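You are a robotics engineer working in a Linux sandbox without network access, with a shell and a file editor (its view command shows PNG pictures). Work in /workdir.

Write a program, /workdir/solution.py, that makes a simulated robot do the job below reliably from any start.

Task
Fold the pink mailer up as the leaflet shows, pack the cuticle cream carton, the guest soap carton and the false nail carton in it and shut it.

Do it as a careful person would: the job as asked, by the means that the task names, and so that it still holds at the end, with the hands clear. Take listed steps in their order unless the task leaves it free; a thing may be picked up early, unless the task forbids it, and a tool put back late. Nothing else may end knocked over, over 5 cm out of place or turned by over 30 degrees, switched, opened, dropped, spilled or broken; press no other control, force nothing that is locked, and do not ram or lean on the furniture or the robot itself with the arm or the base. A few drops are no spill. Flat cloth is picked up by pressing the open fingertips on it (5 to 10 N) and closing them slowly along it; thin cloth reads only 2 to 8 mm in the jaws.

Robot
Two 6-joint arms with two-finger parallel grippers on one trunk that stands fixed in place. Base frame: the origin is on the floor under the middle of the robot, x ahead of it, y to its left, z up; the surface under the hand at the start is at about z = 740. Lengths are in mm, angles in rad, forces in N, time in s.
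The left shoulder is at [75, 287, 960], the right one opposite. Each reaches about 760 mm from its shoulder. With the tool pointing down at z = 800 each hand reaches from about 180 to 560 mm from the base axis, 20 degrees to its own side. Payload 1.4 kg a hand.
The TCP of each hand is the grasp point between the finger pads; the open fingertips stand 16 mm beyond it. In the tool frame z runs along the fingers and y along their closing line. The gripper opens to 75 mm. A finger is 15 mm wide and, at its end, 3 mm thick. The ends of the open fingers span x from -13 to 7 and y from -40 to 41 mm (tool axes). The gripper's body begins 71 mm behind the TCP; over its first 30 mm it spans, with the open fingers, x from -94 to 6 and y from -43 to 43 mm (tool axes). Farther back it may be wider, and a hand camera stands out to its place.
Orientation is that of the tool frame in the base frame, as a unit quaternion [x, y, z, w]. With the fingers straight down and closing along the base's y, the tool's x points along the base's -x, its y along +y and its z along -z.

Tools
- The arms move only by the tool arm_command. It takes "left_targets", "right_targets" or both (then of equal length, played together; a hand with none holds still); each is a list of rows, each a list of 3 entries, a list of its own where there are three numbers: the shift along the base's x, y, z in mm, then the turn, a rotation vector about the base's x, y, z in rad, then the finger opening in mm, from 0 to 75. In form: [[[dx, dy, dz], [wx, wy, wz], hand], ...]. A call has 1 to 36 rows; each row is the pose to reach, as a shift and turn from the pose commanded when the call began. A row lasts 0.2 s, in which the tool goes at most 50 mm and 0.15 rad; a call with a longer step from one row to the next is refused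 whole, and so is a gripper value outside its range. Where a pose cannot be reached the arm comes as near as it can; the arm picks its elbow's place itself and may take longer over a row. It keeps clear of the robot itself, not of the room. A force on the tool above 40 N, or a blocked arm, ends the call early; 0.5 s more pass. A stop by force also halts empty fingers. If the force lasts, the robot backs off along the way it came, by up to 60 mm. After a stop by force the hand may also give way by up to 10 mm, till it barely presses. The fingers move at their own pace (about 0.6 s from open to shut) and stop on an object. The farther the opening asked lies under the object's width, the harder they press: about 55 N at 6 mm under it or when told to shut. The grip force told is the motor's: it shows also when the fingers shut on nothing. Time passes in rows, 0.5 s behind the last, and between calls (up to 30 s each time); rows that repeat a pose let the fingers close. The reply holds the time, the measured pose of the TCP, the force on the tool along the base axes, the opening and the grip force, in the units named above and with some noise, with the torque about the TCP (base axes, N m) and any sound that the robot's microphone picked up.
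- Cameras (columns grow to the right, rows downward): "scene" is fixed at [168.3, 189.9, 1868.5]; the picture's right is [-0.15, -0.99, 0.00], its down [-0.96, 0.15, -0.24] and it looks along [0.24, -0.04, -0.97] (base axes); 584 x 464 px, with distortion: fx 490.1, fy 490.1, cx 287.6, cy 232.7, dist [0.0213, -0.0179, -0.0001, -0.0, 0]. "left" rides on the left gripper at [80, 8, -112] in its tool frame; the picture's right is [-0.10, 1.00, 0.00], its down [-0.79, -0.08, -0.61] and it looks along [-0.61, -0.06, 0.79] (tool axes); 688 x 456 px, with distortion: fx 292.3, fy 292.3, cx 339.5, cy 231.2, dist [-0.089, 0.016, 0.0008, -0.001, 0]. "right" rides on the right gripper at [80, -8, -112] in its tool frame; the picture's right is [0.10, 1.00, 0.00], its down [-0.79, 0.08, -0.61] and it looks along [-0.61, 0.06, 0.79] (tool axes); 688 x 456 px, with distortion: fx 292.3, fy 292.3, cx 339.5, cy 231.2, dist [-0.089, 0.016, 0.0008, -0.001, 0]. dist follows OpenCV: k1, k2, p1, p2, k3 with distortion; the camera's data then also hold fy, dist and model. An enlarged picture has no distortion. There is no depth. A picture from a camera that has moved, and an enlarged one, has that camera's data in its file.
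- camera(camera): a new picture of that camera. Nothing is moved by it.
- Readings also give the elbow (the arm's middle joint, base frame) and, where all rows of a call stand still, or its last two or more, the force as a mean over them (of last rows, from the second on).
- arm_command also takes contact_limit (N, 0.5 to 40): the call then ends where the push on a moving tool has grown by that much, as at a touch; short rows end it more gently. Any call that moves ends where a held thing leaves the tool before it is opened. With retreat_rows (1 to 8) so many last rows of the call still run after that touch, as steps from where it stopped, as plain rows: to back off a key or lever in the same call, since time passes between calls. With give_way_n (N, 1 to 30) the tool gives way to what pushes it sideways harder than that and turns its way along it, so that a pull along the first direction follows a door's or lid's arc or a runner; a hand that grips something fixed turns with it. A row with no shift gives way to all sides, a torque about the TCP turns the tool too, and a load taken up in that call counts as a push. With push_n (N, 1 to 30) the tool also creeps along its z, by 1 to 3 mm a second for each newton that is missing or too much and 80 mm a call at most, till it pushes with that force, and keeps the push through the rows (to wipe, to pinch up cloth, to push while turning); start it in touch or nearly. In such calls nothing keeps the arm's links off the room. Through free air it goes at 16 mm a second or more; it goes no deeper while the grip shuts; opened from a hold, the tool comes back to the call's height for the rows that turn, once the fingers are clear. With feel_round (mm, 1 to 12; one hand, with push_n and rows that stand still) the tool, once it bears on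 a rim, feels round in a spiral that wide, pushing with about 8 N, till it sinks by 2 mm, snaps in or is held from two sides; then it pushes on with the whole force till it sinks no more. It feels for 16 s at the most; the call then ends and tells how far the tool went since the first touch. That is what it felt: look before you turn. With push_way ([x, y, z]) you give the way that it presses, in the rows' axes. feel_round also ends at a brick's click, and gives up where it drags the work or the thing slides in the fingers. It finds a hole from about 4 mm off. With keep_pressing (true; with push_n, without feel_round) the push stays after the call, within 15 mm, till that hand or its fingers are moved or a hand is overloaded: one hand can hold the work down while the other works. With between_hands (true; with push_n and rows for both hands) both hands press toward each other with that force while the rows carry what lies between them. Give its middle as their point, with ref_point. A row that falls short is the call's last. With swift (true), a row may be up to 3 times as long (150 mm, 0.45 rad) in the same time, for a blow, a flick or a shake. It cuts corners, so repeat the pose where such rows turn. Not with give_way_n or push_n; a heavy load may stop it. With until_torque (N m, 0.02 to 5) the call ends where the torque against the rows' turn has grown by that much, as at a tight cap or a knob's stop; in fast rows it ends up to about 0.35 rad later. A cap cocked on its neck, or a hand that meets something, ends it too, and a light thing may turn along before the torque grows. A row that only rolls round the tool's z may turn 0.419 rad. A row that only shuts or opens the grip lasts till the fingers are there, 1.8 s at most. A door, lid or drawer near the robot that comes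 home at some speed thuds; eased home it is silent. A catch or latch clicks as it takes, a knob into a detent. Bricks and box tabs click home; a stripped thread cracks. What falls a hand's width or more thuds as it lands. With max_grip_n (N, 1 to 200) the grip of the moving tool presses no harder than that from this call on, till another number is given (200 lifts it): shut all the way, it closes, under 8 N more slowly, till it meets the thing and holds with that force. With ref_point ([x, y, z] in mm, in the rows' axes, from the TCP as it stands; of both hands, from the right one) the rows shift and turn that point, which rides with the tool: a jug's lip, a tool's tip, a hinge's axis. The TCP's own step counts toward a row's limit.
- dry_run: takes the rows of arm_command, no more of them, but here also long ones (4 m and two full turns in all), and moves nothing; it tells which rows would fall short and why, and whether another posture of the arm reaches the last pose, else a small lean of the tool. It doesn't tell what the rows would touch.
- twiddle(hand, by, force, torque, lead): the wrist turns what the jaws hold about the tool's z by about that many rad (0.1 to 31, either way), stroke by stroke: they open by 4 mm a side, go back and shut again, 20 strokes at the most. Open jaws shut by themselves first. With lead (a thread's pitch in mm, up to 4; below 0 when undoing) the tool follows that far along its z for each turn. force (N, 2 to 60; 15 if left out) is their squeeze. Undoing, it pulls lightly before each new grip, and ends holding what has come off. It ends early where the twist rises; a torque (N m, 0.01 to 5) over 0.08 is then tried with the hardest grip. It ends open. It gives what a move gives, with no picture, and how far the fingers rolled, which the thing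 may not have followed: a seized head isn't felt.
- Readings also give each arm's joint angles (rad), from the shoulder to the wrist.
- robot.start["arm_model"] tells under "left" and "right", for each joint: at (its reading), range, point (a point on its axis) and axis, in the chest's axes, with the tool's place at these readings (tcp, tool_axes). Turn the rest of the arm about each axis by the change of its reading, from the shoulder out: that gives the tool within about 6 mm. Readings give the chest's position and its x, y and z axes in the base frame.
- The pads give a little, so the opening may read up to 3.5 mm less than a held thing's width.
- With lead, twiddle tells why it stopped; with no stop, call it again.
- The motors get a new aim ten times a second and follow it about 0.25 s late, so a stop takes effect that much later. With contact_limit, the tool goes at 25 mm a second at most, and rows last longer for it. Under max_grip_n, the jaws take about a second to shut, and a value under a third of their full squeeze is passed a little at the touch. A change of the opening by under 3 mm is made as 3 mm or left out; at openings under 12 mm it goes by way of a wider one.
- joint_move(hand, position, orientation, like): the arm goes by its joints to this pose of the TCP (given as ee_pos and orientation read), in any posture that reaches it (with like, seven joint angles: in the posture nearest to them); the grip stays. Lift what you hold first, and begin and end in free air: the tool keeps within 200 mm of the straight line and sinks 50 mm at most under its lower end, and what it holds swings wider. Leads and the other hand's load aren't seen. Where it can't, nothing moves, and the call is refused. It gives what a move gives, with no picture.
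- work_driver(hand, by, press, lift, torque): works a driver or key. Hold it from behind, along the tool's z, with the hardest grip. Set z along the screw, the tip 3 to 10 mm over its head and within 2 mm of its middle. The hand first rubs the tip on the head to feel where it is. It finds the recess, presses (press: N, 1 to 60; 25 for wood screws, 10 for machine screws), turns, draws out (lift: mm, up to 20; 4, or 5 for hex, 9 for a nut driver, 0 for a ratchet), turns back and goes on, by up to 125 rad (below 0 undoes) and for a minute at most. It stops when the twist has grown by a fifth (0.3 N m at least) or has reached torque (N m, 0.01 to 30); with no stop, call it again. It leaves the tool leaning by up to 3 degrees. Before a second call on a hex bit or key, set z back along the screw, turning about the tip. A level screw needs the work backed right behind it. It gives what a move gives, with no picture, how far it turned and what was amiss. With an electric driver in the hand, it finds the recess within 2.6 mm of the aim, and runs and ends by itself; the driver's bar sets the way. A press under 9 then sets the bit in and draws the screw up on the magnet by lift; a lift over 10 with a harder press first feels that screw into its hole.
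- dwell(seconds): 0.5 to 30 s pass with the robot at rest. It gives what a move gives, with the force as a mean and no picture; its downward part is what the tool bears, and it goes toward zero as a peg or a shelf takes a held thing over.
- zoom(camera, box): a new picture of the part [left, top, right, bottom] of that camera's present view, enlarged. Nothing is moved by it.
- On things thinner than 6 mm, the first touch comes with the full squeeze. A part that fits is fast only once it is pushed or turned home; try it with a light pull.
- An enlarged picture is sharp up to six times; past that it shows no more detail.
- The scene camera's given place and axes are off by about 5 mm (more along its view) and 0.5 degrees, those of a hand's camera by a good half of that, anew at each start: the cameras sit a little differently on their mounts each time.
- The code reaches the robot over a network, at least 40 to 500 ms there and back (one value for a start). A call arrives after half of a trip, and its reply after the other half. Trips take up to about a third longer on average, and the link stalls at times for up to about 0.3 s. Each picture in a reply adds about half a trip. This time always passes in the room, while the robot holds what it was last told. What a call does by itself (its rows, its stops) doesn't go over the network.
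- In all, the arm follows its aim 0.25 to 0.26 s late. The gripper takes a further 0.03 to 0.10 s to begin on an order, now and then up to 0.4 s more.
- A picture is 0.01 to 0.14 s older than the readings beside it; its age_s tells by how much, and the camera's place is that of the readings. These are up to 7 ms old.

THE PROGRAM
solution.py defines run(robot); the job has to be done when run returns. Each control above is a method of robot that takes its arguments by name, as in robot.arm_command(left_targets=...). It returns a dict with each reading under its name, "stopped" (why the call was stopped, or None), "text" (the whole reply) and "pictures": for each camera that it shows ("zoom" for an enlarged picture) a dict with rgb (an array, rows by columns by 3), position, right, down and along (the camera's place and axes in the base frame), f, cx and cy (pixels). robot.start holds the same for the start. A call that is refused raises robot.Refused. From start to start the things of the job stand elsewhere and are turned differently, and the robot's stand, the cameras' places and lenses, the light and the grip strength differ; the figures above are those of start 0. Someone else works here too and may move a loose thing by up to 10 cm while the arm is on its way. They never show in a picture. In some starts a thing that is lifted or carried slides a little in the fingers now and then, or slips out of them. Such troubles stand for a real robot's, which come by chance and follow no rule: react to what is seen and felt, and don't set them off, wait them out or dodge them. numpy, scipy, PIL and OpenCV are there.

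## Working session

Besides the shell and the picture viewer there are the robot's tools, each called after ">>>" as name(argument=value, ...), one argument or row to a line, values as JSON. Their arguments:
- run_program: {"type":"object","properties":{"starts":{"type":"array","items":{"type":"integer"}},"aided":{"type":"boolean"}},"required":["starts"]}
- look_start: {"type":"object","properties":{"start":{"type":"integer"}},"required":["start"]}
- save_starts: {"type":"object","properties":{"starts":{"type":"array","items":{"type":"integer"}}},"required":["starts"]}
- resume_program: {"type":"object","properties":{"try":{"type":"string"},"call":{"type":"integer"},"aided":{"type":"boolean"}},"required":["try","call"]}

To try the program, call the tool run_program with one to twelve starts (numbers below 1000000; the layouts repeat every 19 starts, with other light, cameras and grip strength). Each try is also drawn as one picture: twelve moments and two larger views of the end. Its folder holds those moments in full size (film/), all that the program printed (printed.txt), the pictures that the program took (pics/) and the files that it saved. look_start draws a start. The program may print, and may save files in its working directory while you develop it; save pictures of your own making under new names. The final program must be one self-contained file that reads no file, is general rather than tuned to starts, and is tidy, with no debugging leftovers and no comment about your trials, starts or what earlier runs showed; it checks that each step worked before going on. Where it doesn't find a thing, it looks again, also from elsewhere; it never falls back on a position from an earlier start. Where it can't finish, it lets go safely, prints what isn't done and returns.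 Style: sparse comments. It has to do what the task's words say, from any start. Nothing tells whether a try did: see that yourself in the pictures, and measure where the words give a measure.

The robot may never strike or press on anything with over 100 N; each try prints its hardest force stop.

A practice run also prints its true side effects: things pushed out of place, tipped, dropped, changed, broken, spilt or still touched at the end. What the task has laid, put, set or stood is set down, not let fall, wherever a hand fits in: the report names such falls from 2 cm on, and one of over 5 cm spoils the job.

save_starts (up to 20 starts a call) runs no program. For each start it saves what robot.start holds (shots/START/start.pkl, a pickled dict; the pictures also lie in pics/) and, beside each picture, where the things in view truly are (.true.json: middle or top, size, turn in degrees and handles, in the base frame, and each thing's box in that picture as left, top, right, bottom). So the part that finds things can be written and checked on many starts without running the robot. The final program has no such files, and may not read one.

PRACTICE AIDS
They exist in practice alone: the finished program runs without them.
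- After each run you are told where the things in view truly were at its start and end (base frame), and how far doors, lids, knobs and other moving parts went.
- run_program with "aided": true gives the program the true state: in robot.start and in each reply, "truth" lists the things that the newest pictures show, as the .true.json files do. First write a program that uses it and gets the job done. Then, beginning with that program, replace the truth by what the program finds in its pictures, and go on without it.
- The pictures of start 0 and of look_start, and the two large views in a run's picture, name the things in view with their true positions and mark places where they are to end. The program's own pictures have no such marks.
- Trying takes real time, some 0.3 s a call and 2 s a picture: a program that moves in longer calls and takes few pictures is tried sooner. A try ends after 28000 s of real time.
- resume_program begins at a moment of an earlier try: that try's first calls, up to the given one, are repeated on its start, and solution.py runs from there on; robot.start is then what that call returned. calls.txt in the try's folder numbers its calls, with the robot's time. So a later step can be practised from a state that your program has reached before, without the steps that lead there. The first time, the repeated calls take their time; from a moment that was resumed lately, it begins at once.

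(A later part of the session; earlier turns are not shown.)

```bash
cd /workdir; cat dev/c6_bench.py dev/c5_carton.py
```

```text
class Hand:
    """One hand, moved in the mailer's axes."""

    def __init__(self, bench, arm, home, lookouts):
        self.bench, self.arms, self.arm, self.home, self.lookouts = bench, bench.arms, arm, home, lookouts
        self.name, self.pinching = arm.name, False

    @property
    def other(self):
        return self.bench.right if self is self.bench.left else self.bench.left

    @property
    def holding(self):
        return self.pinching or self.arm.goal.force.any()

    @property
    def goal(self):
        return self.bench.unplaced(self.arm.goal)

    def now(self, like=None):
        return self.bench.unplaced(self.arm.now(like and self.bench.placed(like)))

    def placed(self, pose):
        return self.arm.leaned(self.bench.placed(pose))

    def reaches(self, *poses):
        return self.arm.reaches(*map(self.placed, poses))

    def move(self, *poses, speed=35.0, **options):
        self.arms.move({self.arm: list(map(self.placed, poses))}, speed, **options)

    def track(self, poses, speed, every=2, limit=14):
        """Follows the poses, making up on the way for what the soft joints lose sideways."""
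        extra = np.zeros(3)
        for i in range(0, len(poses), every):
            part = poses[i:i + every]
            self.move(*(pose.but(extra) for pose in part), speed=speed)
            extra += 0.7 * (part[-1].tip - self.now().tip) * (1, 1, 0)
            extra *= limit / max(limit, norm(extra))

    def settle(self):
        """Brings a hand that touches nothing onto its goal."""
        arm = self.arm
        for _ in range(3):
            if not 1 < norm(arm.now().tip - arm.goal.tip) < 15:
                break
            arm.told = arm.chain.fk(arm.chain.ik(*arm.told) - 0.7 * (arm.joints(arm.goal) - arm.q))[:2]
            self.arms.move({arm: [arm.goal]})

    def go(self, pose, load=False):
        self.arms.swing({self.arm: Room(self, load).way(self.placed(pose))})

    def approach(self, pose):
        """Goes to a pose short of the mailer and looks that the mailer is still there."""
        self.free()
        if not self.other.holding:
            self.other.park()
        for _ in range(3):
            self.go(pose)
            self.bench.look(self)
            if norm(self.now().tip - pose.tip) < 15:
                self.move(pose, pose)
                return self.settle()
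        raise Failed('the mailer does not stay in its place')

    def land(self, pose, newtons):
        """Sets the fingertips down where the pose says and presses."""
        self.move(pose.but(UP * 8), pose.but(UP * 8))
        self.settle()
        free = max(self.arm.felt[2], 0)
        self.move(pose.but(UP * 2), pose, speed=3)
        for _ in range(10):
            if self.arm.felt[2] > free + 6:
                tip = self.now(pose.but(force=-UP * self.arm.felt[2])).tip
                return self.move(pose.but(tip=tip, force=-UP * newtons))
            self.move(self.goal.but(-UP * 1.5))
        raise Failed(f'the {self.name} hand finds nothing to press on')

    def insist(self, way, **options):
        """Pushes on along a way until the fingertip has got as far as its goal."""
        target = self.goal.tip
        for _ in range(3):
            short = (target - self.now().tip) @ way
            if short > 1:
                self.move(self.goal.but(way * min(short, 8)), **options)

    def bear(self):
        """Makes the push that is felt as hard as the one that is meant."""
        for _ in range(3):
            excess = norm(self.arm.felt) - norm(self.goal.force)
            if not -5 < excess < 3:
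                self.move(self.goal.but(UP * np.clip(excess / 6, -1.2, 2)))

    def hold(self, pose, newtons):
        """Holds the mailer down with the fingertips."""
        pose = pose.resting()
        if not self.holding or norm(self.goal.tip - pose.tip) > 25:
            self.approach(pose.but(UP * 45))
            self.land(pose, newtons)
        self.bear()

    def pinch(self, pose, newtons, openings):
        """Takes a wall between the fingers from above."""
        self.approach(pose.but(UP * 50))
        self.move(pose, speed=10)
        self.settle()
        self.pinching = True
        self.move(*[pose.but(grip=0)] * 6, max_grip_n=newtons)
        if not openings[0] <= self.arm.opening <= openings[1]:
            raise Failed(f'the {self.name} hand has missed the wall')

    def leave(self, *shifts, speed=20, **changes):
        """Eases off whatever the fingers touch and draws back by the shifts."""
        at = self.now()
        self.move(at, *(at.but(shift, **changes) for shift in shifts), speed=speed)
        self.arm.let_rest()
        self.arm.goal = self.arm.now()

    def free(self):
        if self.pinching:
            self.move(self.now().but(grip=0), *[self.now().but(grip=34)] * 3)
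            self.pinching = False
            self.leave(vec(-5, 0, 15), vec(-12, 0, 46), vec(-40, 0, 52))
        elif self.holding:
            self.leave(UP * 45)

    def back_out(self):
        """Returns to free air the way it came."""
        trail = [pose.but(force=(0, 0, 0), squeeze=0) for pose in self.arm.trail[::-1]]
        if trail and not self.pinching:
            self.arms.move({self.arm: trail[:-1:2] + trail[-1:]}, 20)
            self.arm.let_rest()
            self.arm.trail = []

    def park(self):
        self.free()
        if norm(self.arm.goal.tip - self.home.tip) > 40:
            self.go(self.bench.unplaced(self.home))


class Bench(World):
    """The two hands at the table, with the mailer and the cartons."""

    def __init__(self, robot):
        super().__init__(robot)
        self.left = Hand(self, self.arms.left, Pose((230, 600, 930), aimed(60), 75),
                         [Pose((-55, 90, 125), aimed(-10, 15)), Pose((-10, 190, 110), aimed(-45, 10)),
                          Pose((-50, -10, 170), aimed(10, 10))])
        self.right = Hand(self, self.arms.right, Pose((290, -420, 930), aimed(-25), 75),
                          [Pose((-45, -100, 120), aimed(40, 20)), Pose((10, -160, 100), aimed(85, 20)),
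                           Pose((-70, -40, 150), aimed(30, 30))])
        self.cartons = [Carton('cuticle cream carton', 'green', (90, 26, 18)),
                        Carton('guest soap carton', 'orange', (56, 36, 17)),
                        Carton('false nail carton', 'purple', (75, 34, 16))]
        self.tray = np.zeros((0, 3))

    def placed(self, pose):
        Z = rz(self.place[2])
        return pose.but(tip=self.point(pose.tip), R=Z @ pose.R, force=Z @ pose.force)

    def unplaced(self, pose):
        Z = rz(-self.place[2])
        return pose.but(tip=self.local(pose.tip), R=Z @ pose.R, force=Z @ pose.force)

    def from_above(self):
        return self.view('scene', self.point(vec(40, 0, 40)), 260)

    def look(self, *hands):
        """Brings the estimate up to date; where the mailer is not as thought, looks for it afresh."""
        views = [self.view(hand.name) for hand in hands] + [self.from_above()]
        if not self.observe(views):
            self.doubt(15, **{name: 12 for name in BLANK.index if self.spread(name)})
            if not self.observe(views) and not (self.find() and self.observe(views)):
                raise Failed('the mailer cannot be made out')
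        for hand in hands:
            hand.arm.goal = hand.arm.now()
        return views

    def survey(self, hand, *names):
        """Looks from one place after another until these hinges are known."""
        seen, spin = False, rz(np.clip(wrap(self.place[2]), -35, 35) - self.place[2])
        for pose in hand.lookouts:
            if seen and all(self.spread(name) < 4 for name in names):
                break
            pose = pose.but(tip=spin @ pose.tip, R=spin @ pose.R)
            placed = hand.placed(pose)
            if hand.arm.reaches(placed) and Room(hand).gaps(hand.arm.joints(placed), 0).min() > 10:
                try:
                    hand.go(pose)
                    seen = self.look(hand)
                except Failed:
                    hand.back_out()
        if not seen:
            hand.park()
            self.look()

    @contextmanager
    def folding(self, hand, spread, expected, mm=3, **disturbed):
        """Round a stroke: its hinges are looked at afterwards, between where they were and where they should be."""
        try:
            yield
        except Failed:
            self.seen[[3 + BLANK.index[name] for name in expected]] = list(expected.values())
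            raise
        self.expect(spread, **expected)
        self.doubt(mm, **disturbed)
        self.survey(hand, *list(expected)[:2])

    def calibrate(self, hand, stations):
        """Learns an arm's errors from pictures of the flat mailer."""
        hand.other.park()
        for shift, angles in stations:
            pose = self.unplaced(Pose(self.point(0 * X) + shift, aimed(*angles)))
            if hand.reaches(pose):
                hand.go(pose)
                hand.move(pose)
                self.observe([self.view(hand.name)], search=False)
                hand.arm.goal = hand.arm.now()
        hand.park()
        if not self.observe([self.from_above()], search=False):
            raise Failed('the mailer was moved while it was measured')

    def seek(self, carton):
        """Finds a carton that is not where it was last seen."""
        near = vec(400, -150, TABLE) if carton.p is None else carton.p
        self.right.park()
        if carton.locate(self.view('scene', near, 330)):
            return
        for x, y in ((400, -130), (430, -300), (330, 0), (330, 150)):
            self.right.go(self.unplaced(Pose((x, y, TABLE + 230), aimed(bearing((x - 60, y + 300))), 75)))
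            if carton.locate(self.view('right')):
                return
        raise Failed(f'the {carton.name} cannot be found')

    def find_cartons(self):
        """The cartons lie in a row across the middle of their tray, which tells where that is."""
        for carton in self.cartons:
            self.seek(carton)
        middle = np.median([carton.p for carton in self.cartons], axis=0)
        R = min(self.cartons, key=lambda carton: norm(carton.p - middle)).R
        self.tray = middle + np.array(list(product((-80, 0, 80), (-100, 0, 100), (0,)))) @ R.T

    def clear_of_tray(self, x, y, yaw, gap):
        """The site, shifted to the left until the tray is this far to its right."""
        points = (self.tray - (x, y, 0)) @ rz(yaw)
        need = points[:, 1] + gap - np.maximum(abs(points[:, 0]) - 60, 0)
        return vec(x, y + np.clip(need.max() / heading(yaw)[0], 0, 70), yaw)

    def off(self, site, mm, degrees):
        return norm(site[:2] - self.place[:2]) > mm or abs(wrap(site[2] - self.place[2])) > degrees

    def outward(self, hand, p):
        """A hand that faces away from its shoulder."""
        return aimed(bearing(self.point(p) - hand.arm.chain.foot) - self.place[2])

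    def drag(self, shift):
        """Slides the mailer over the table under a fingertip."""
        hand, spot = self.left, vec(-14, 0, BOARD)
        on = Pose(spot, aimed(90) if self['back'] > 45 else self.outward(hand, spot))
        hand.approach(on.but(UP * 80 if self['front'] > 45 else UP * 40))
        hand.land(on, 7)
        shift = rz(-self.place[2]) @ np.r_[shift, 0]
        pull, push = hand.goal.but(force=unit(shift) * 4 - UP * 7), dict(push_n=7, push_way=[0, 0, -1])
        hand.move(pull, pull.but(shift), speed=12, **push)
        hand.insist(unit(shift), **push)
        moved = hand.now().tip - pull.tip
        hand.leave(UP * 80)
        self.place[:2] = self.point(moved)[:2]
        self.doubt(8)

    def swivel(self, degrees, middle):
        """Turns the mailer by pushing an edge that lies flat, so that its middle stays near a place."""
        hand, s = self.left, np.sign(degrees)
        centre, options = X * 50, []
        for panel, edge, way in (('innerL', vec(s * 46, 200, 0), -s * X), ('innerR', vec(-s * 46, -200, 0), s * X),
                                 ('flap', vec(240, -s * 72, 0), s * Y)):
            lever = edge - centre - way * ((edge - centre) @ way)
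            pivot = centre - lever * (125 / norm(lever)) ** 2
            for share in (1, 0.6, 0.3):
                path = [Pose(pivot + rz(a) @ (edge - 6 * way - pivot), self.outward(hand, edge),
                             force=2.5 * (rz(a) @ way - UP)) for a in np.linspace(0, share * degrees, 8)]
                drift = norm(self.point(pivot + rz(share * degrees) @ (centre - pivot))[:2] - middle)
                if (self.on(panel, *edge)[2] < 4 and hand.reaches(*path)
                        and all(self.point(pose.tip)[0] > 280 for pose in path)):
                    lean = max(norm(log(hand.placed(pose).R @ self.placed(pose).R.T)) for pose in path)
                    options.append((drift + 200 * (lean - share), share * degrees, pivot, way, path))
        if not options:
            raise Failed('no edge of the mailer can be pushed')
        _, degrees, pivot, way, path = min(options, key=lambda option: option[0])
        on = path[0].but(-10 * way, force=(0, 0, 0))
        hand.approach(on.but(UP * 40))
        hand.land(on, 3)
        hand.move(*(pose.but(UP * hand.goal.tip[2]) for pose in path), speed=8, push_n=3, push_way=[0, 0, -1])
        hand.leave(UP * 70 - rz(degrees) @ way * 10)
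        self.place[:] = *self.point(pivot - rz(degrees) @ pivot)[:2], self.place[2] + degrees
        self.doubt(12)

    def lay(self, site, mm=22, degrees=6):
        """Brings the mailer to a site by pushing and dragging it."""
        for _ in range(14):
            if not self.off(site, mm, degrees):
                return
            mm, degrees = 7, 3
            self.right.park()
            angle = wrap(site[2] - self.place[2])
            middle = site[:2] + heading(site[2])[:2] * 50 + (vec(10, 50) if abs(angle) > 25 else 0)
            away = middle - self.point(X * 50)[:2]
            if abs(angle) > degrees and norm(away) < 70:
                self.swivel(np.clip(angle, -40, 40), middle)
            else:
                self.drag(away if abs(angle) > degrees else site[:2] - self.place[:2])
            self.survey(self.left)
        raise Failed('the mailer cannot be brought within reach')

    def carry(self, site):
        """Has the left hand hold the mailer at a site by its finished wall, or by the front once the wing is over that."""
        hand = self.left
        for _ in range(4):
            if not hand.pinching and self['wingL'] > 30:
                hand.pinch(Pose((-51.5, 5, 24), aimed(-90, 20, -2), 22), 30, (0, 6))
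            elif not hand.pinching:
                hand.pinch(Pose((-27, 85, 34), aimed(0, 18), 34), 25, (6, 13))
            at, far, opening = hand.now().but(grip=0), self.off(site, 12, 4), hand.arm.opening
            if far:
                self.right.park()
                hand.move(at, at.but(UP * 12), speed=12)
                self.place[:] = site
                hand.move(at.but(UP * 12), at.but(UP * 12), speed=12)
                hand.settle()
                hand.move(at.but(UP * 2), speed=3)
                self.doubt(5)
            if far or not hand.goal.force.any():
                hand.move(at.but(force=-UP * 20), speed=3)
            if not far:
                return
            if hand.arm.opening < opening - 1.5:
                hand.free()
                self.doubt(25)
            self.look()
        raise Failed('the mailer cannot be carried to its place')


class Carton:
    """A carton and its place in the base frame; its x runs along its length."""

    FOOT = TABLE + 3.5

    def __init__(self, name, colour, size):
        self.name, self.colour, self.size = name, colour, vec(*size)
        self.p, self.R = None, np.eye(3)

    def corners(self, p=None, R=None):
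        p, R = (self.p, self.R) if p is None else (p, R)
        return p + (np.array(list(product((-0.5, 0.5), repeat=3))) * self.size) @ R.T

    def blobs(self, view):
        mask = cv2.morphologyEx(np.uint8(view.colours[self.colour]), cv2.MORPH_OPEN, np.ones((2, 2)))
        mask = cv2.morphologyEx(mask, cv2.MORPH_CLOSE, np.ones((5, 5)))
        hulls = map(cv2.convexHull, cv2.findContours(mask, cv2.RETR_EXTERNAL, cv2.CHAIN_APPROX_SIMPLE)[0])
        return [hull for hull in hulls if cv2.contourArea(hull) > 40]

    def shape(self, view, p, R):
        hull = cv2.convexHull(np.int32(view.project(self.corners(p, R)) * 8))
        return cv2.fillConvexPoly(np.zeros(view.light.shape, np.uint8), hull, 1, shift=3)

    def match(self, view, blobs, posed, steps, starts=((0, 0, 0),)):
        """The best of the poses posed(a, b, c), and how alike that and the blobs are."""
        colour = np.zeros(view.light.shape, np.uint8)
        cv2.fillPoly(colour, blobs, 1)
        clear = np.uint8(1) - (colour | view.robot | view.colours['pink'])

        def score(x):
            shape = self.shape(view, *posed(*x))
            return cv2.countNonZero(shape & colour) - cv2.countNonZero(shape & clear)

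        best, x = max((score(x), x) for x in starts)
        for scale in (1, 0.5, 0.25, 0.12):
            for _ in range(12):
                tried = max((score(y), tuple(y)) for y in x + scale * np.r_[np.diag(steps), -np.diag(steps)])
                if tried[0] <= best + 2:
                    break
                best, x = tried
        return best / max(colour.sum(), 0.5 * self.shape(view, *posed(*x)).sum(), 1), *posed(*x)

    def locate(self, view, foot=FOOT):
        """Finds the carton lying anywhere in the picture."""
        found = []
        for blob in self.blobs(view):
            p = view.lift(vec(*cv2.minAreaRect(blob)[0]), foot + self.size[2] / 2)
            area = cv2.contourArea(blob) * (norm(p - view.p) / view.f[0]) ** 2
            if 120 < p[0] < 680 and abs(p[1]) < 460 and 350 < area < 7000:
                share, p, R = self.match(view, [blob], lambda x, y, a: (p + (x, y, 0), rz(a)), (5, 5, 8),
                                         [(0, 0, a) for a in range(0, 180, 15)])
                if share > 0.55:
                    found.append((share - (0 if self.p is None else norm(p - self.p) / 1000), p, R))
        if found:
            _, self.p, self.R = max(found, key=lambda f: f[0])
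        return bool(found)

    def follow(self, view, held=False):
        """Finds the carton near where it is thought to be: lying, or between the fingers."""
        def posed(a, b, angle):
            if held:
                return self.p + self.R @ (a, 0, b), self.R @ turn(Y, angle)
            return self.p + (a, b, 0), rz(angle) @ self.R

        shape = self.shape(view, self.p, self.R)
        blobs = [blob for blob in self.blobs(view) if (cv2.fillConvexPoly(0 * shape, blob, 1) & shape).any()]
        share, p, R = self.match(view, blobs, posed, (3, 3, 3))
        if share > 0.6:
            self.p, self.R = p, R
        return share > 0.6
```

```bash
cd /workdir; cat dev/c2_blank.py dev/c4_room.py; cat dev/mk.sh dev/lg.sh dev/tr.sh; ls dev tmp | head -100
```

```text
def panels():
    """Name, parent, hinge and outline of each panel as it lies flat, and which of its sides are cut edges.

    The mailer's x runs from the floor's middle toward the lid, its y to the left. The floor may tip up at the front.
    """
    def mirrored(half):
        return half + [(x, -y) for x, y in half[::-1]]

    out = [('floor', None, (51.5, 0), (0, 1), mirrored([(-51.5, 88.3), (51.5, 88.3)]), ()),
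           ('front', 'floor', (-51.5, 0), (0, 1), mirrored([(-113.6, 85), (-51.5, 85)]), (3,)),
           ('back', 'floor', (51.5, 0), (0, -1), mirrored([(51.5, 85), (114.7, 85)]), ()),
           ('lid', 'back', (114.7, 0), (0, -1), mirrored([(114.7, 77), (214.2, 77)]), ()),
           ('flap', 'lid', (214.2, 0), (0, -1),
            mirrored([(214.2, 71.8), (250, 71.8), (257, 70), (263, 66), (268, 59), (270.5, 50)]), range(11))]
    ear = [(54.5, 85), (53.5, 127.5), (57.5, 131), (96, 131), (110.4, 105.7), (112, 85)]
    wing = [(117.5, 77), (119.5, 86), (123.5, 95), (132, 107.5), (144, 119), (159.5, 130), (187.5, 130), (207.5, 77)]
    for s, side in SIDE.items():
        for name, parent, hinge, outline, cut in (
                ('fear', 'front', 85, [(-x, y) for x, y in ear], range(5)),
                ('bear', 'back', 85, ear, range(5)),
                ('wing', 'lid', 77, wing, range(7)),
                ('outer', 'floor', 88.3, [(-52.5, 88.3), (-52.5, 151.4), (52.5, 151.4), (52.5, 88.3)], (0, 2)),
                ('top', 'outer' + side, 151.4, [(-48.6, 151.4), (-48.6, 158), (48.6, 158), (48.6, 151.4)], (0, 2)),
                ('inner', 'top' + side, 158, [(-48.5, 158), (-45.3, 218.4), (45.3, 218.4), (48.5, 158)], range(3))):
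            out.append((name + side, parent, (0, s * hinge), (s, 0), [(x, s * y) for x, y in outline], cut))
    return out


class Blank:
    """The mailer as stiff panels on hinges, with points along its cut edges and creases."""

    SPACING = 6.0

    def __init__(self):
        names, parents, pivots, axes, outlines, cuts = zip(*panels())
        self.index = {name: i for i, name in enumerate(names)}
        self.parent = [self.index.get(name) for name in parents]
        self.pivot, self.axis = (np.pad(np.array(v, float), ((0, 0), (0, 1))) for v in (pivots, axes))
        self.chain = np.eye(len(names), dtype=bool)
        corners, normals, points = [], [], []
        for i, (name, outline, cut) in enumerate(zip(names, outlines, cuts)):
            if i:
                self.chain[i] |= self.chain[self.parent[i]]
            poly = np.pad(np.array(outline, float), ((0, 0), (0, 1)))
            step = np.roll(poly, -1, 0) - poly
            normal = unit(np.cross(step, UP))
            normal *= np.sign(((poly - poly.mean(0)) * normal).sum(1))[:, None]
            corners.append(np.pad(poly, ((0, 12 - len(poly)), (0, 0)), 'edge'))
            normals.append(np.pad(normal, ((0, 12 - len(poly)), (0, 0)), 'edge'))
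            for k in range(len(poly)):
                crease = i and not np.cross(self.axis[i], poly[[k, (k + 1) % len(poly)]] - self.pivot[i]).any()
                n = max(1, round(norm(step[k]) / self.SPACING))
                for p in poly[k] + np.outer((np.arange(n) + 0.5) / n, step[k]):
                    notch = name == 'front' and abs(p[1]) < 15 or name.startswith('inner') and abs(p[0]) < 12
                    if crease or k in cut and not notch:
                        points.append((i, self.parent[i] if crease else i, *p, *normal[k]))
        self.corners, self.normals = np.array(corners), np.array(normals)
        self.offsets = (self.corners * self.normals).sum(2)
        points = np.array(points)
        self.owner, self.mate = points[:, :2].T.astype(int)
        self.points, self.outward = points[:, 2:5], points[:, 5:]

    def frames(self, angles):
        """Rotation and shift of each panel from flat coordinates to the mailer's axes."""
        turns = Rot.from_rotvec(self.axis * np.radians(angles)[:, None]).as_matrix()
        R, t = turns.copy(), np.tile(UP * BOARD / 2 + self.pivot[0] - turns[0] @ self.pivot[0], (len(turns), 1))
        for i, j in enumerate(self.parent[1:], 1):
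            R[i] = R[j] @ turns[i]
            t[i] = t[j] + (R[j] - R[i]) @ self.pivot[i]
        return R, t

    def beside(self, flat):
        """How far points, given in each panel's flat coordinates, lie outside its outline."""
        return (self.normals @ flat.transpose(0, 2, 1) - self.offsets[..., None]).max(1)

    def crossings(self, R, t, eye, points):
        """For each panel and point, how far beyond the point the sight line passes through the panel."""
        flat, sight = (points - t[:, None]) @ R, unit(points - eye) @ R
        beyond = -flat[..., 2] / np.where(abs(sight[..., 2]) < 1e-6, 1e-6, sight[..., 2])
        return np.where(self.beside(flat + beyond[..., None] * sight) < 0.5, beyond, 0)


BLANK = Blank()


def white_of(picture):
    """The colour of the pale surroundings, which tells the camera's cast."""
    rgb = np.float32(picture['rgb']).reshape(-1, 3)
    rgb = rgb[rgb.sum(1) >= np.percentile(rgb.sum(1), 60)]
    red = (rgb[:, 0] - rgb[:, 1]) / rgb.sum(1)
    return np.median(rgb[red <= np.percentile(red, 70)], axis=0)


class View:
    """A picture freed of its lens and colour cast; R holds its right, down and along as columns."""

    HUES = {'pink': (-11, 24), 'orange': (27, 12), 'green': (165, 25), 'purple': (276, 18)}

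    def __init__(self, picture, white):
        self.p = vec(*picture['position'])
        self.R = Rot.from_matrix(np.transpose([picture[k] for k in ('right', 'down', 'along')])).as_matrix()
        self.f, self.c = vec(picture['f'], picture.get('fy', picture['f'])), vec(picture['cx'], picture['cy'])
        lens = np.r_[np.c_[np.diag(self.f), self.c], [UP]]
        rgb = cv2.undistort(np.float32(picture['rgb']), lens, vec(*picture.get('dist', np.zeros(5)))) / white
        self.size = np.array(rgb.shape[1::-1])
        self.light, self.red = rgb.mean(2), rgb[..., 0] - rgb[..., 1]
        hue, saturation, value = cv2.split(cv2.cvtColor(cv2.GaussianBlur(rgb, (3, 3), 0), cv2.COLOR_RGB2HSV))
        coloured = (saturation > 0.15) & (saturation * value > 0.06)
        self.colours = {name: coloured & (abs(wrap(hue - middle)) < width)
                        for name, (middle, width) in self.HUES.items()}
        self.robot = cv2.morphologyEx(np.uint8((value < 0.33) & ~coloured), cv2.MORPH_OPEN, np.ones((5, 5)))
        xx = xy = yy = 0
        for image in (np.log(self.light + 0.08), 1.5 * self.red / (self.light + 0.1)):
            image = cv2.GaussianBlur(image, (0, 0), 1)
            dx, dy = cv2.Sobel(image, -1, 1, 0) / 8, cv2.Sobel(image, -1, 0, 1) / 8
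            xx, xy, yy = xx + dx * dx, xy + dx * dy, yy + dy * dy
        xx, xy, yy = (cv2.GaussianBlur(v, (0, 0), 1.2) for v in (xx, xy, yy))
        self.grain = np.dstack([xx - yy, 2 * xy]) / (xx + yy + 0.001)[..., None]

    def project(self, points):
        q = (points - self.p) @ self.R
        return np.clip(q[..., :2] / np.maximum(q[..., 2:], 5) * self.f + self.c, -8000, 8000)

    def lift(self, uv, z):
        """The point at a height that is seen at a pixel."""
        ray = self.R @ np.r_[(uv - self.c) / self.f, 1]
        return self.p + ray * (z - self.p[2]) / ray[2]

    def inside(self, uv, border=3):
        return ((uv > border) & (uv < self.size - 1 - border)).all(-1)

    def hide(self, centres, radii):
        """Marks where these balls of the robot may be in the way, and weighs each pixel for the mailer."""
        depth = (centres - self.p) @ self.R[:, 2]
        for uv, z, r in zip(self.project(centres), depth, radii):
            if z > r:
                cv2.circle(self.robot, tuple(map(int, uv)), int(self.f[0] * (r + 3) / z), 1, -1)
        cartons = np.uint8(self.colours['orange'] | self.colours['green'] | self.colours['purple'])
        cartons = cv2.morphologyEx(cartons, cv2.MORPH_OPEN, np.ones((5, 5)))
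        self.hidden = cv2.dilate(self.robot | cartons, np.ones((5, 5))) & ~self.colours['pink']
        self.evidence = np.float32(2.0 * self.colours['pink'] - 1 + self.hidden)[::2, ::2].copy()

    @staticmethod
    def sample(image, uv):
        uv = np.float32(uv)
        return cv2.remap(image, uv[..., 0], uv[..., 1], cv2.INTER_LINEAR, borderMode=cv2.BORDER_REPLICATE)

    def rim(self, R, t):
        """The mailer's visible edge points, their outward directions in the picture, and which border on no pink."""
        own, mate = BLANK.owner, BLANK.mate
        points = np.einsum('nij,nj->ni', R[own], BLANK.points) + t[own]
        outward, onward = (np.einsum('nij,nj->ni', R[i], BLANK.outward) for i in (own, mate))
        normal, sight = R[own, :, 2], unit(self.p - points)
        along = np.cross(normal, outward)
        aside = unit(np.cross(sight, along))
        aside *= np.sign((aside * outward).sum(1))[:, None]
        facing, cut = (sight * normal).sum(1), own == mate
        beyond = BLANK.crossings(R, t, self.p, points)
        beyond[own, range(len(own))] = beyond[mate, range(len(own))] = 0
        seen = np.where(cut, abs(facing) > 0.12, (aside * onward).sum(1) < -0.02) & (beyond.min(0) > -1.5)
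        plain = (beyond.max(0) < 4) | cut & ((sight * outward).sum(1) > 0.3)
        points = points + BOARD / 2 * np.where(cut[:, None], normal * np.sign(facing)[:, None], aside)
        uv = self.project(points)
        step = self.project(points + along) - uv
        across = unit(step[:, ::-1] * (1, -1))
        across *= np.sign(((self.project(points + aside) - uv) * across).sum(1))[:, None]
        seen &= self.inside(uv) & (sight @ self.R[:, 2] < -0.5)
        seen &= self.sample(self.hidden, (uv + 2 * across)[None])[0] == 0
        return own[seen], points[seen], uv[seen], across[seen], norm(step[seen]) * BLANK.SPACING, plain[seen]

    def agreement(self, R, t):
        """How well the mailer so posed explains the pink area and the edges in the picture."""
        shape = np.zeros_like(self.evidence)
        for poly in np.int32(self.project(BLANK.corners @ R.transpose(0, 2, 1) + t[:, None]) * 4):
            cv2.fillConvexPoly(shape, poly, 1, shift=3)
        score = 4 * float((shape * self.evidence).sum())
        _, _, uv, across, length, _ = self.rim(R, t)
        if len(uv):
            (a, b), (u, v) = self.sample(self.grain, uv[None])[0].T, across.T
            score += 5 * length @ (a * (u * u - v * v) + b * 2 * u * v - 0.35)
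        return score / 150

    def edges(self, uv, across, span):
        """How far outward the nearest step from pink to not pink lies; nan where there is none."""
        s = np.arange(-span - 2, span + 2.01, 0.5)
        line = uv[:, None] + across[:, None] * s[:, None]
        side = across[:, None, ::-1] * (1, -1)
        red = sum(self.sample(self.red, line + d * side) for d in (-1.5, 0, 1.5)) / 3
        light, hidden = self.sample(self.light, line), self.sample(self.hidden, line)
        fall = red[:, 2:-6] + red[:, 1:-7] - red[:, 6:-2] - red[:, 7:-1]
        inner, outer = red[:, :-8] / (light[:, :-8] + 0.03), red[:, 8:] / (light[:, 8:] + 0.03)
        peak = (fall >= np.roll(fall, 1, 1)) & (fall > np.roll(fall, -1, 1))
        peak &= (inner > 0.18) & (fall > 0.5 * red[:, :-8]) & (outer < 0.8 * inner)
        peak &= (hidden[:, 8:] == 0) & (light[:, :-8] > 0.2) & self.inside(line[:, 4:-4], 2)
        peak[:, [0, -1]] = False
        s = s[4:-4]
        j = np.where(peak, abs(s), np.inf).argmin(1).clip(1, len(s) - 2)
        n = np.arange(len(j))
        a, b, c = fall[n, j - 1], fall[n, j], fall[n, j + 1]
        return np.where(peak[n, j], s[j] + 0.25 * (a - c) / np.minimum(a - 2 * b + c, -1e-6), np.nan)


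def spheres(arm, q, grip, load=False):
    """Centres and radii of balls that stand for a hand, its camera and its forearm."""
    balls = [(x, s * (grip / 2 + 1.5 + 0.2 * d), 18 - d, 1.5 + 0.2 * d)
             for d in range(0, 63, 9) for s in (1, -1)
             for x in np.linspace(5 - 0.2 * d, 6 + 0.2 * d - np.interp(d, (0, 17, 35, 53, 62), (10, 27, 42, 69, 98)),
                                  2 + d // 20)]
    balls += [(x, y, z, 8) for x in np.linspace(-87, -1, 6) for y in np.linspace(-45, 45, 6) for z in (-78, -94)]
    balls += [(-44, 0, z, 35) for z in (-110, -140, -170)]
    balls += [(81, 0, -118, 34), (40, 0, -137, 18), (10, 0, -137, 18)]
    if load:
        balls += [(x, 0, 10 + x * 0.45, 22) for x in (-28, 0, 28)]
    balls = np.array(balls)
    p, R = arm.true(q)
    joints = arm.chain.fk(q)[2]
    links = np.r_[np.linspace(joints[2], joints[3], 6), joints[4:5]]
    return np.r_[p + balls[:, :3] @ R.T, links], np.r_[balls[:, 3], [40] * 5, 54, 47]


class Room:
    """Finds ways for a hand past the mailer, the table with the cartons, the trunk and the other arm."""

    MARGIN = vec(16, 25, 10, 18)

    def __init__(self, hand, load=False):
        self.bench, self.arm, self.load = hand.bench, hand.arm, load
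        self.frames = self.bench.frames()
        other = hand.other.arm
        self.other = spheres(other, other.q, other.opening)
        self.cartons = [carton.p[:2] for carton in self.bench.cartons if carton.p is not None]

    def gaps(self, q, grip):
        points, radii = spheres(self.arm, q, grip, self.load)
        R, t = self.frames
        flat = (points - t[:, None]) @ R
        mailer = np.hypot(np.maximum(BLANK.beside(flat), 0), flat[..., 2]).min(0)
        ground = TABLE + np.interp(cdist(points[:, :2], self.cartons).min(1), (50, 110), (23, 0)) if self.cartons else TABLE
        trunk = np.max([points[:, 0] - 168, points[:, 2] - 865, abs(points[:, 1]) - 260], axis=0)
        other = (cdist(points, self.other[0]) - self.other[1]).min(1)
        return (np.array([mailer, points[:, 2] - ground, trunk, other]) - radii).min(1)

    def stations(self, pose):
        away = heading(bearing(pose.tip - self.bench.point(X * 30)))
        side = Y * np.sign(self.arm.chain.foot[1])
        front = -heading(self.bench.place[2])
        for shift in (UP * 45, pose.R[:, 2] * -60, UP * 100, UP * 170, away * 50 + UP * 20, away * 100 + UP * 60,
                      away * 170 + UP * 90, side * 90 + UP * 70, side * 180 + UP * 90, side * 260 + UP * 120,
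                      front * 50 + UP * 80, front * 60 + side * 110 + UP * 110):
            yield self.arm.leaned(pose.but(shift, force=(0, 0, 0)))

    def way(self, goal):
        """The shortest clear chain of even joint moves to the goal."""
        arm = self.arm
        if not arm.reaches(goal, slack=0.01):
            raise Failed(f'the {arm.name} hand cannot reach {goal.tip.round()}')
        ends = [arm.goal, goal]
        home = Pose(arm.chain.foot * (1, 1.3, 0) + (280, 0, TABLE + 170), aimed())
        poses = ends + [pose.but(grip=goal.grip, finger=goal.finger, squeeze=goal.squeeze)
                        for pose in (*self.stations(arm.goal), *self.stations(goal), home) if arm.reaches(pose)]
        joints = np.array([arm.joints(pose) for pose in poses])
        length = norm((joints[:, None] - joints) * (2, 2, 2, 1, 1, 0.5)) + 0.1
        at_ends = [(pose.tcp, self.gaps(q, pose.grip) - 2) for pose, q in zip(ends, joints)]

        def clear(i, j, margin):
            for share in np.random.default_rng(0).permutation(np.linspace(0, 1, int(length[i, j] * 14) + 3)):
                q = joints[i] + share * (joints[j] - joints[i])
                tcp = arm.true(q)[0]
                need = np.min([margin] + [gaps + 0.15 * norm(tcp - p) for p, gaps in at_ends], axis=0)
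                if (self.gaps(q, poses[i].grip + share * (poses[j].grip - poses[i].grip)) < need).any():
                    return False
            return True

        for margin in (self.MARGIN, self.MARGIN / 3):
            queue, done = [(0, 0, [0])], set()
            while queue:
                _, cost, way = heapq.heappop(queue)
                last = way[-1]
                if last in done or last and not clear(way[-2], last, margin):
                    continue
                if last == 1:
                    return [poses[i] for i in way[1:]]
                done.add(last)
                for i in set(range(len(poses))) - done:
                    heapq.heappush(queue, (cost + length[last, i] + length[i, 1], cost + length[last, i], way + [i]))
        raise Failed(f'the {arm.name} hand finds no clear way')


#!/bin/bash
# mk.sh [-o] [-s stop_regex] [-r run_prefix call] | mk.sh final
cd /workdir
if [ "$1" = final ]; then cat dev/c[0-9]_*.py > solution.py; python3 -m py_compile solution.py; exit; fi
O=False; S=; R=; P=
while [ -n "$1" ]; do case $1 in
 -o) O=True; shift;; -p) P=$2; shift 2;; -s) S=$2; shift 2;;
 -r) R=$(ls -d /workdir/runs/$2*/ck/$(printf %04d $3)_* | head -1); echo $R; shift 3;; esac; done
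cat dev/c[0-9]_*.py dev/dev.py > solution.py
echo "OVERRIDE, STOP, RESUME, PROBE = $O, '$S', '$R', '$P'" >> solution.py
python3 -m py_compile solution.py
#!/bin/bash
# lg.sh run from [to] : log without unremarkable observations
awk -F'[][]' -v a=$2 -v b=${3:-99999} '$2>=a&&$2<=b' /workdir/runs/$1/log.txt | grep -Ev 'obs [lrs+]+ 0\.[5-9].*\)\s*$' | sed -E 's/ +/ /g; s/ [0-9.]+s \[[^]]*\]//; s/ cpu=.*//; s/; the commanded.*//; s/\(the readings.*//' | cut -c1-${W:-160}
#!/bin/bash
# tr.sh run from to
d=$(ls -d /workdir/runs/$1 | head -1); awk -F'[][]' -v a=$2 -v b=$3 '$2>=a&&$2<=b' $d/trace.txt | tr -s ' ' | sed 's/\[ /[/g; s/ \]/]/g; s/ want \[-\?0. -\?0. -\?0.\]//; s/\. / /g; s/\.\]/]/g' | cut -c1-150
dev:
c0_base.py
c1_arm.py
c2_blank.py
c3_world.py
c4_room.py
c5_carton.py
c6_bench.py
c7_strokes.py
c8_job.py
dev.py
ed.py
lg.sh
mk.sh
mont.py
old
pv.sh
tr.sh

tmp:
__pycache__
a.png
a0.png
a1.png
a2.png
a3.png
a4.png
all.py
b0.png
b1.png
b2.png
b3.png
b4.png
bearL050.png
bearL140.png
bearLz.png
c0.png
c1.png
c2.png
c3.png
c4.png
cal.pkl
cal.py
cal2.py
chk.py
clear.py
col.py
d0.png
d1.png
d1.txt
d2.png
d2.txt
d3.png
dry.py
dry2.py
dry3.py
dry4.py
dryS.pkl
e.png
fearL050.png
fearL140.png
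fearLz.png
fr.py
geo.py
k1.py
load.py
log.txt
maps.py
ob.py
p0.png
p1.png
p2.png
peel20.png
peel22.png
peel31.png
peel36.png
r1.py
r2.py
r3.py
rect.py
replies.pkl
rp.py
sc0.png
sc1.png
sc2.png
sc3.png
scan.py
scan2.py
site.py
stiff.py
t.py
t1.py
told.py
z.png
```

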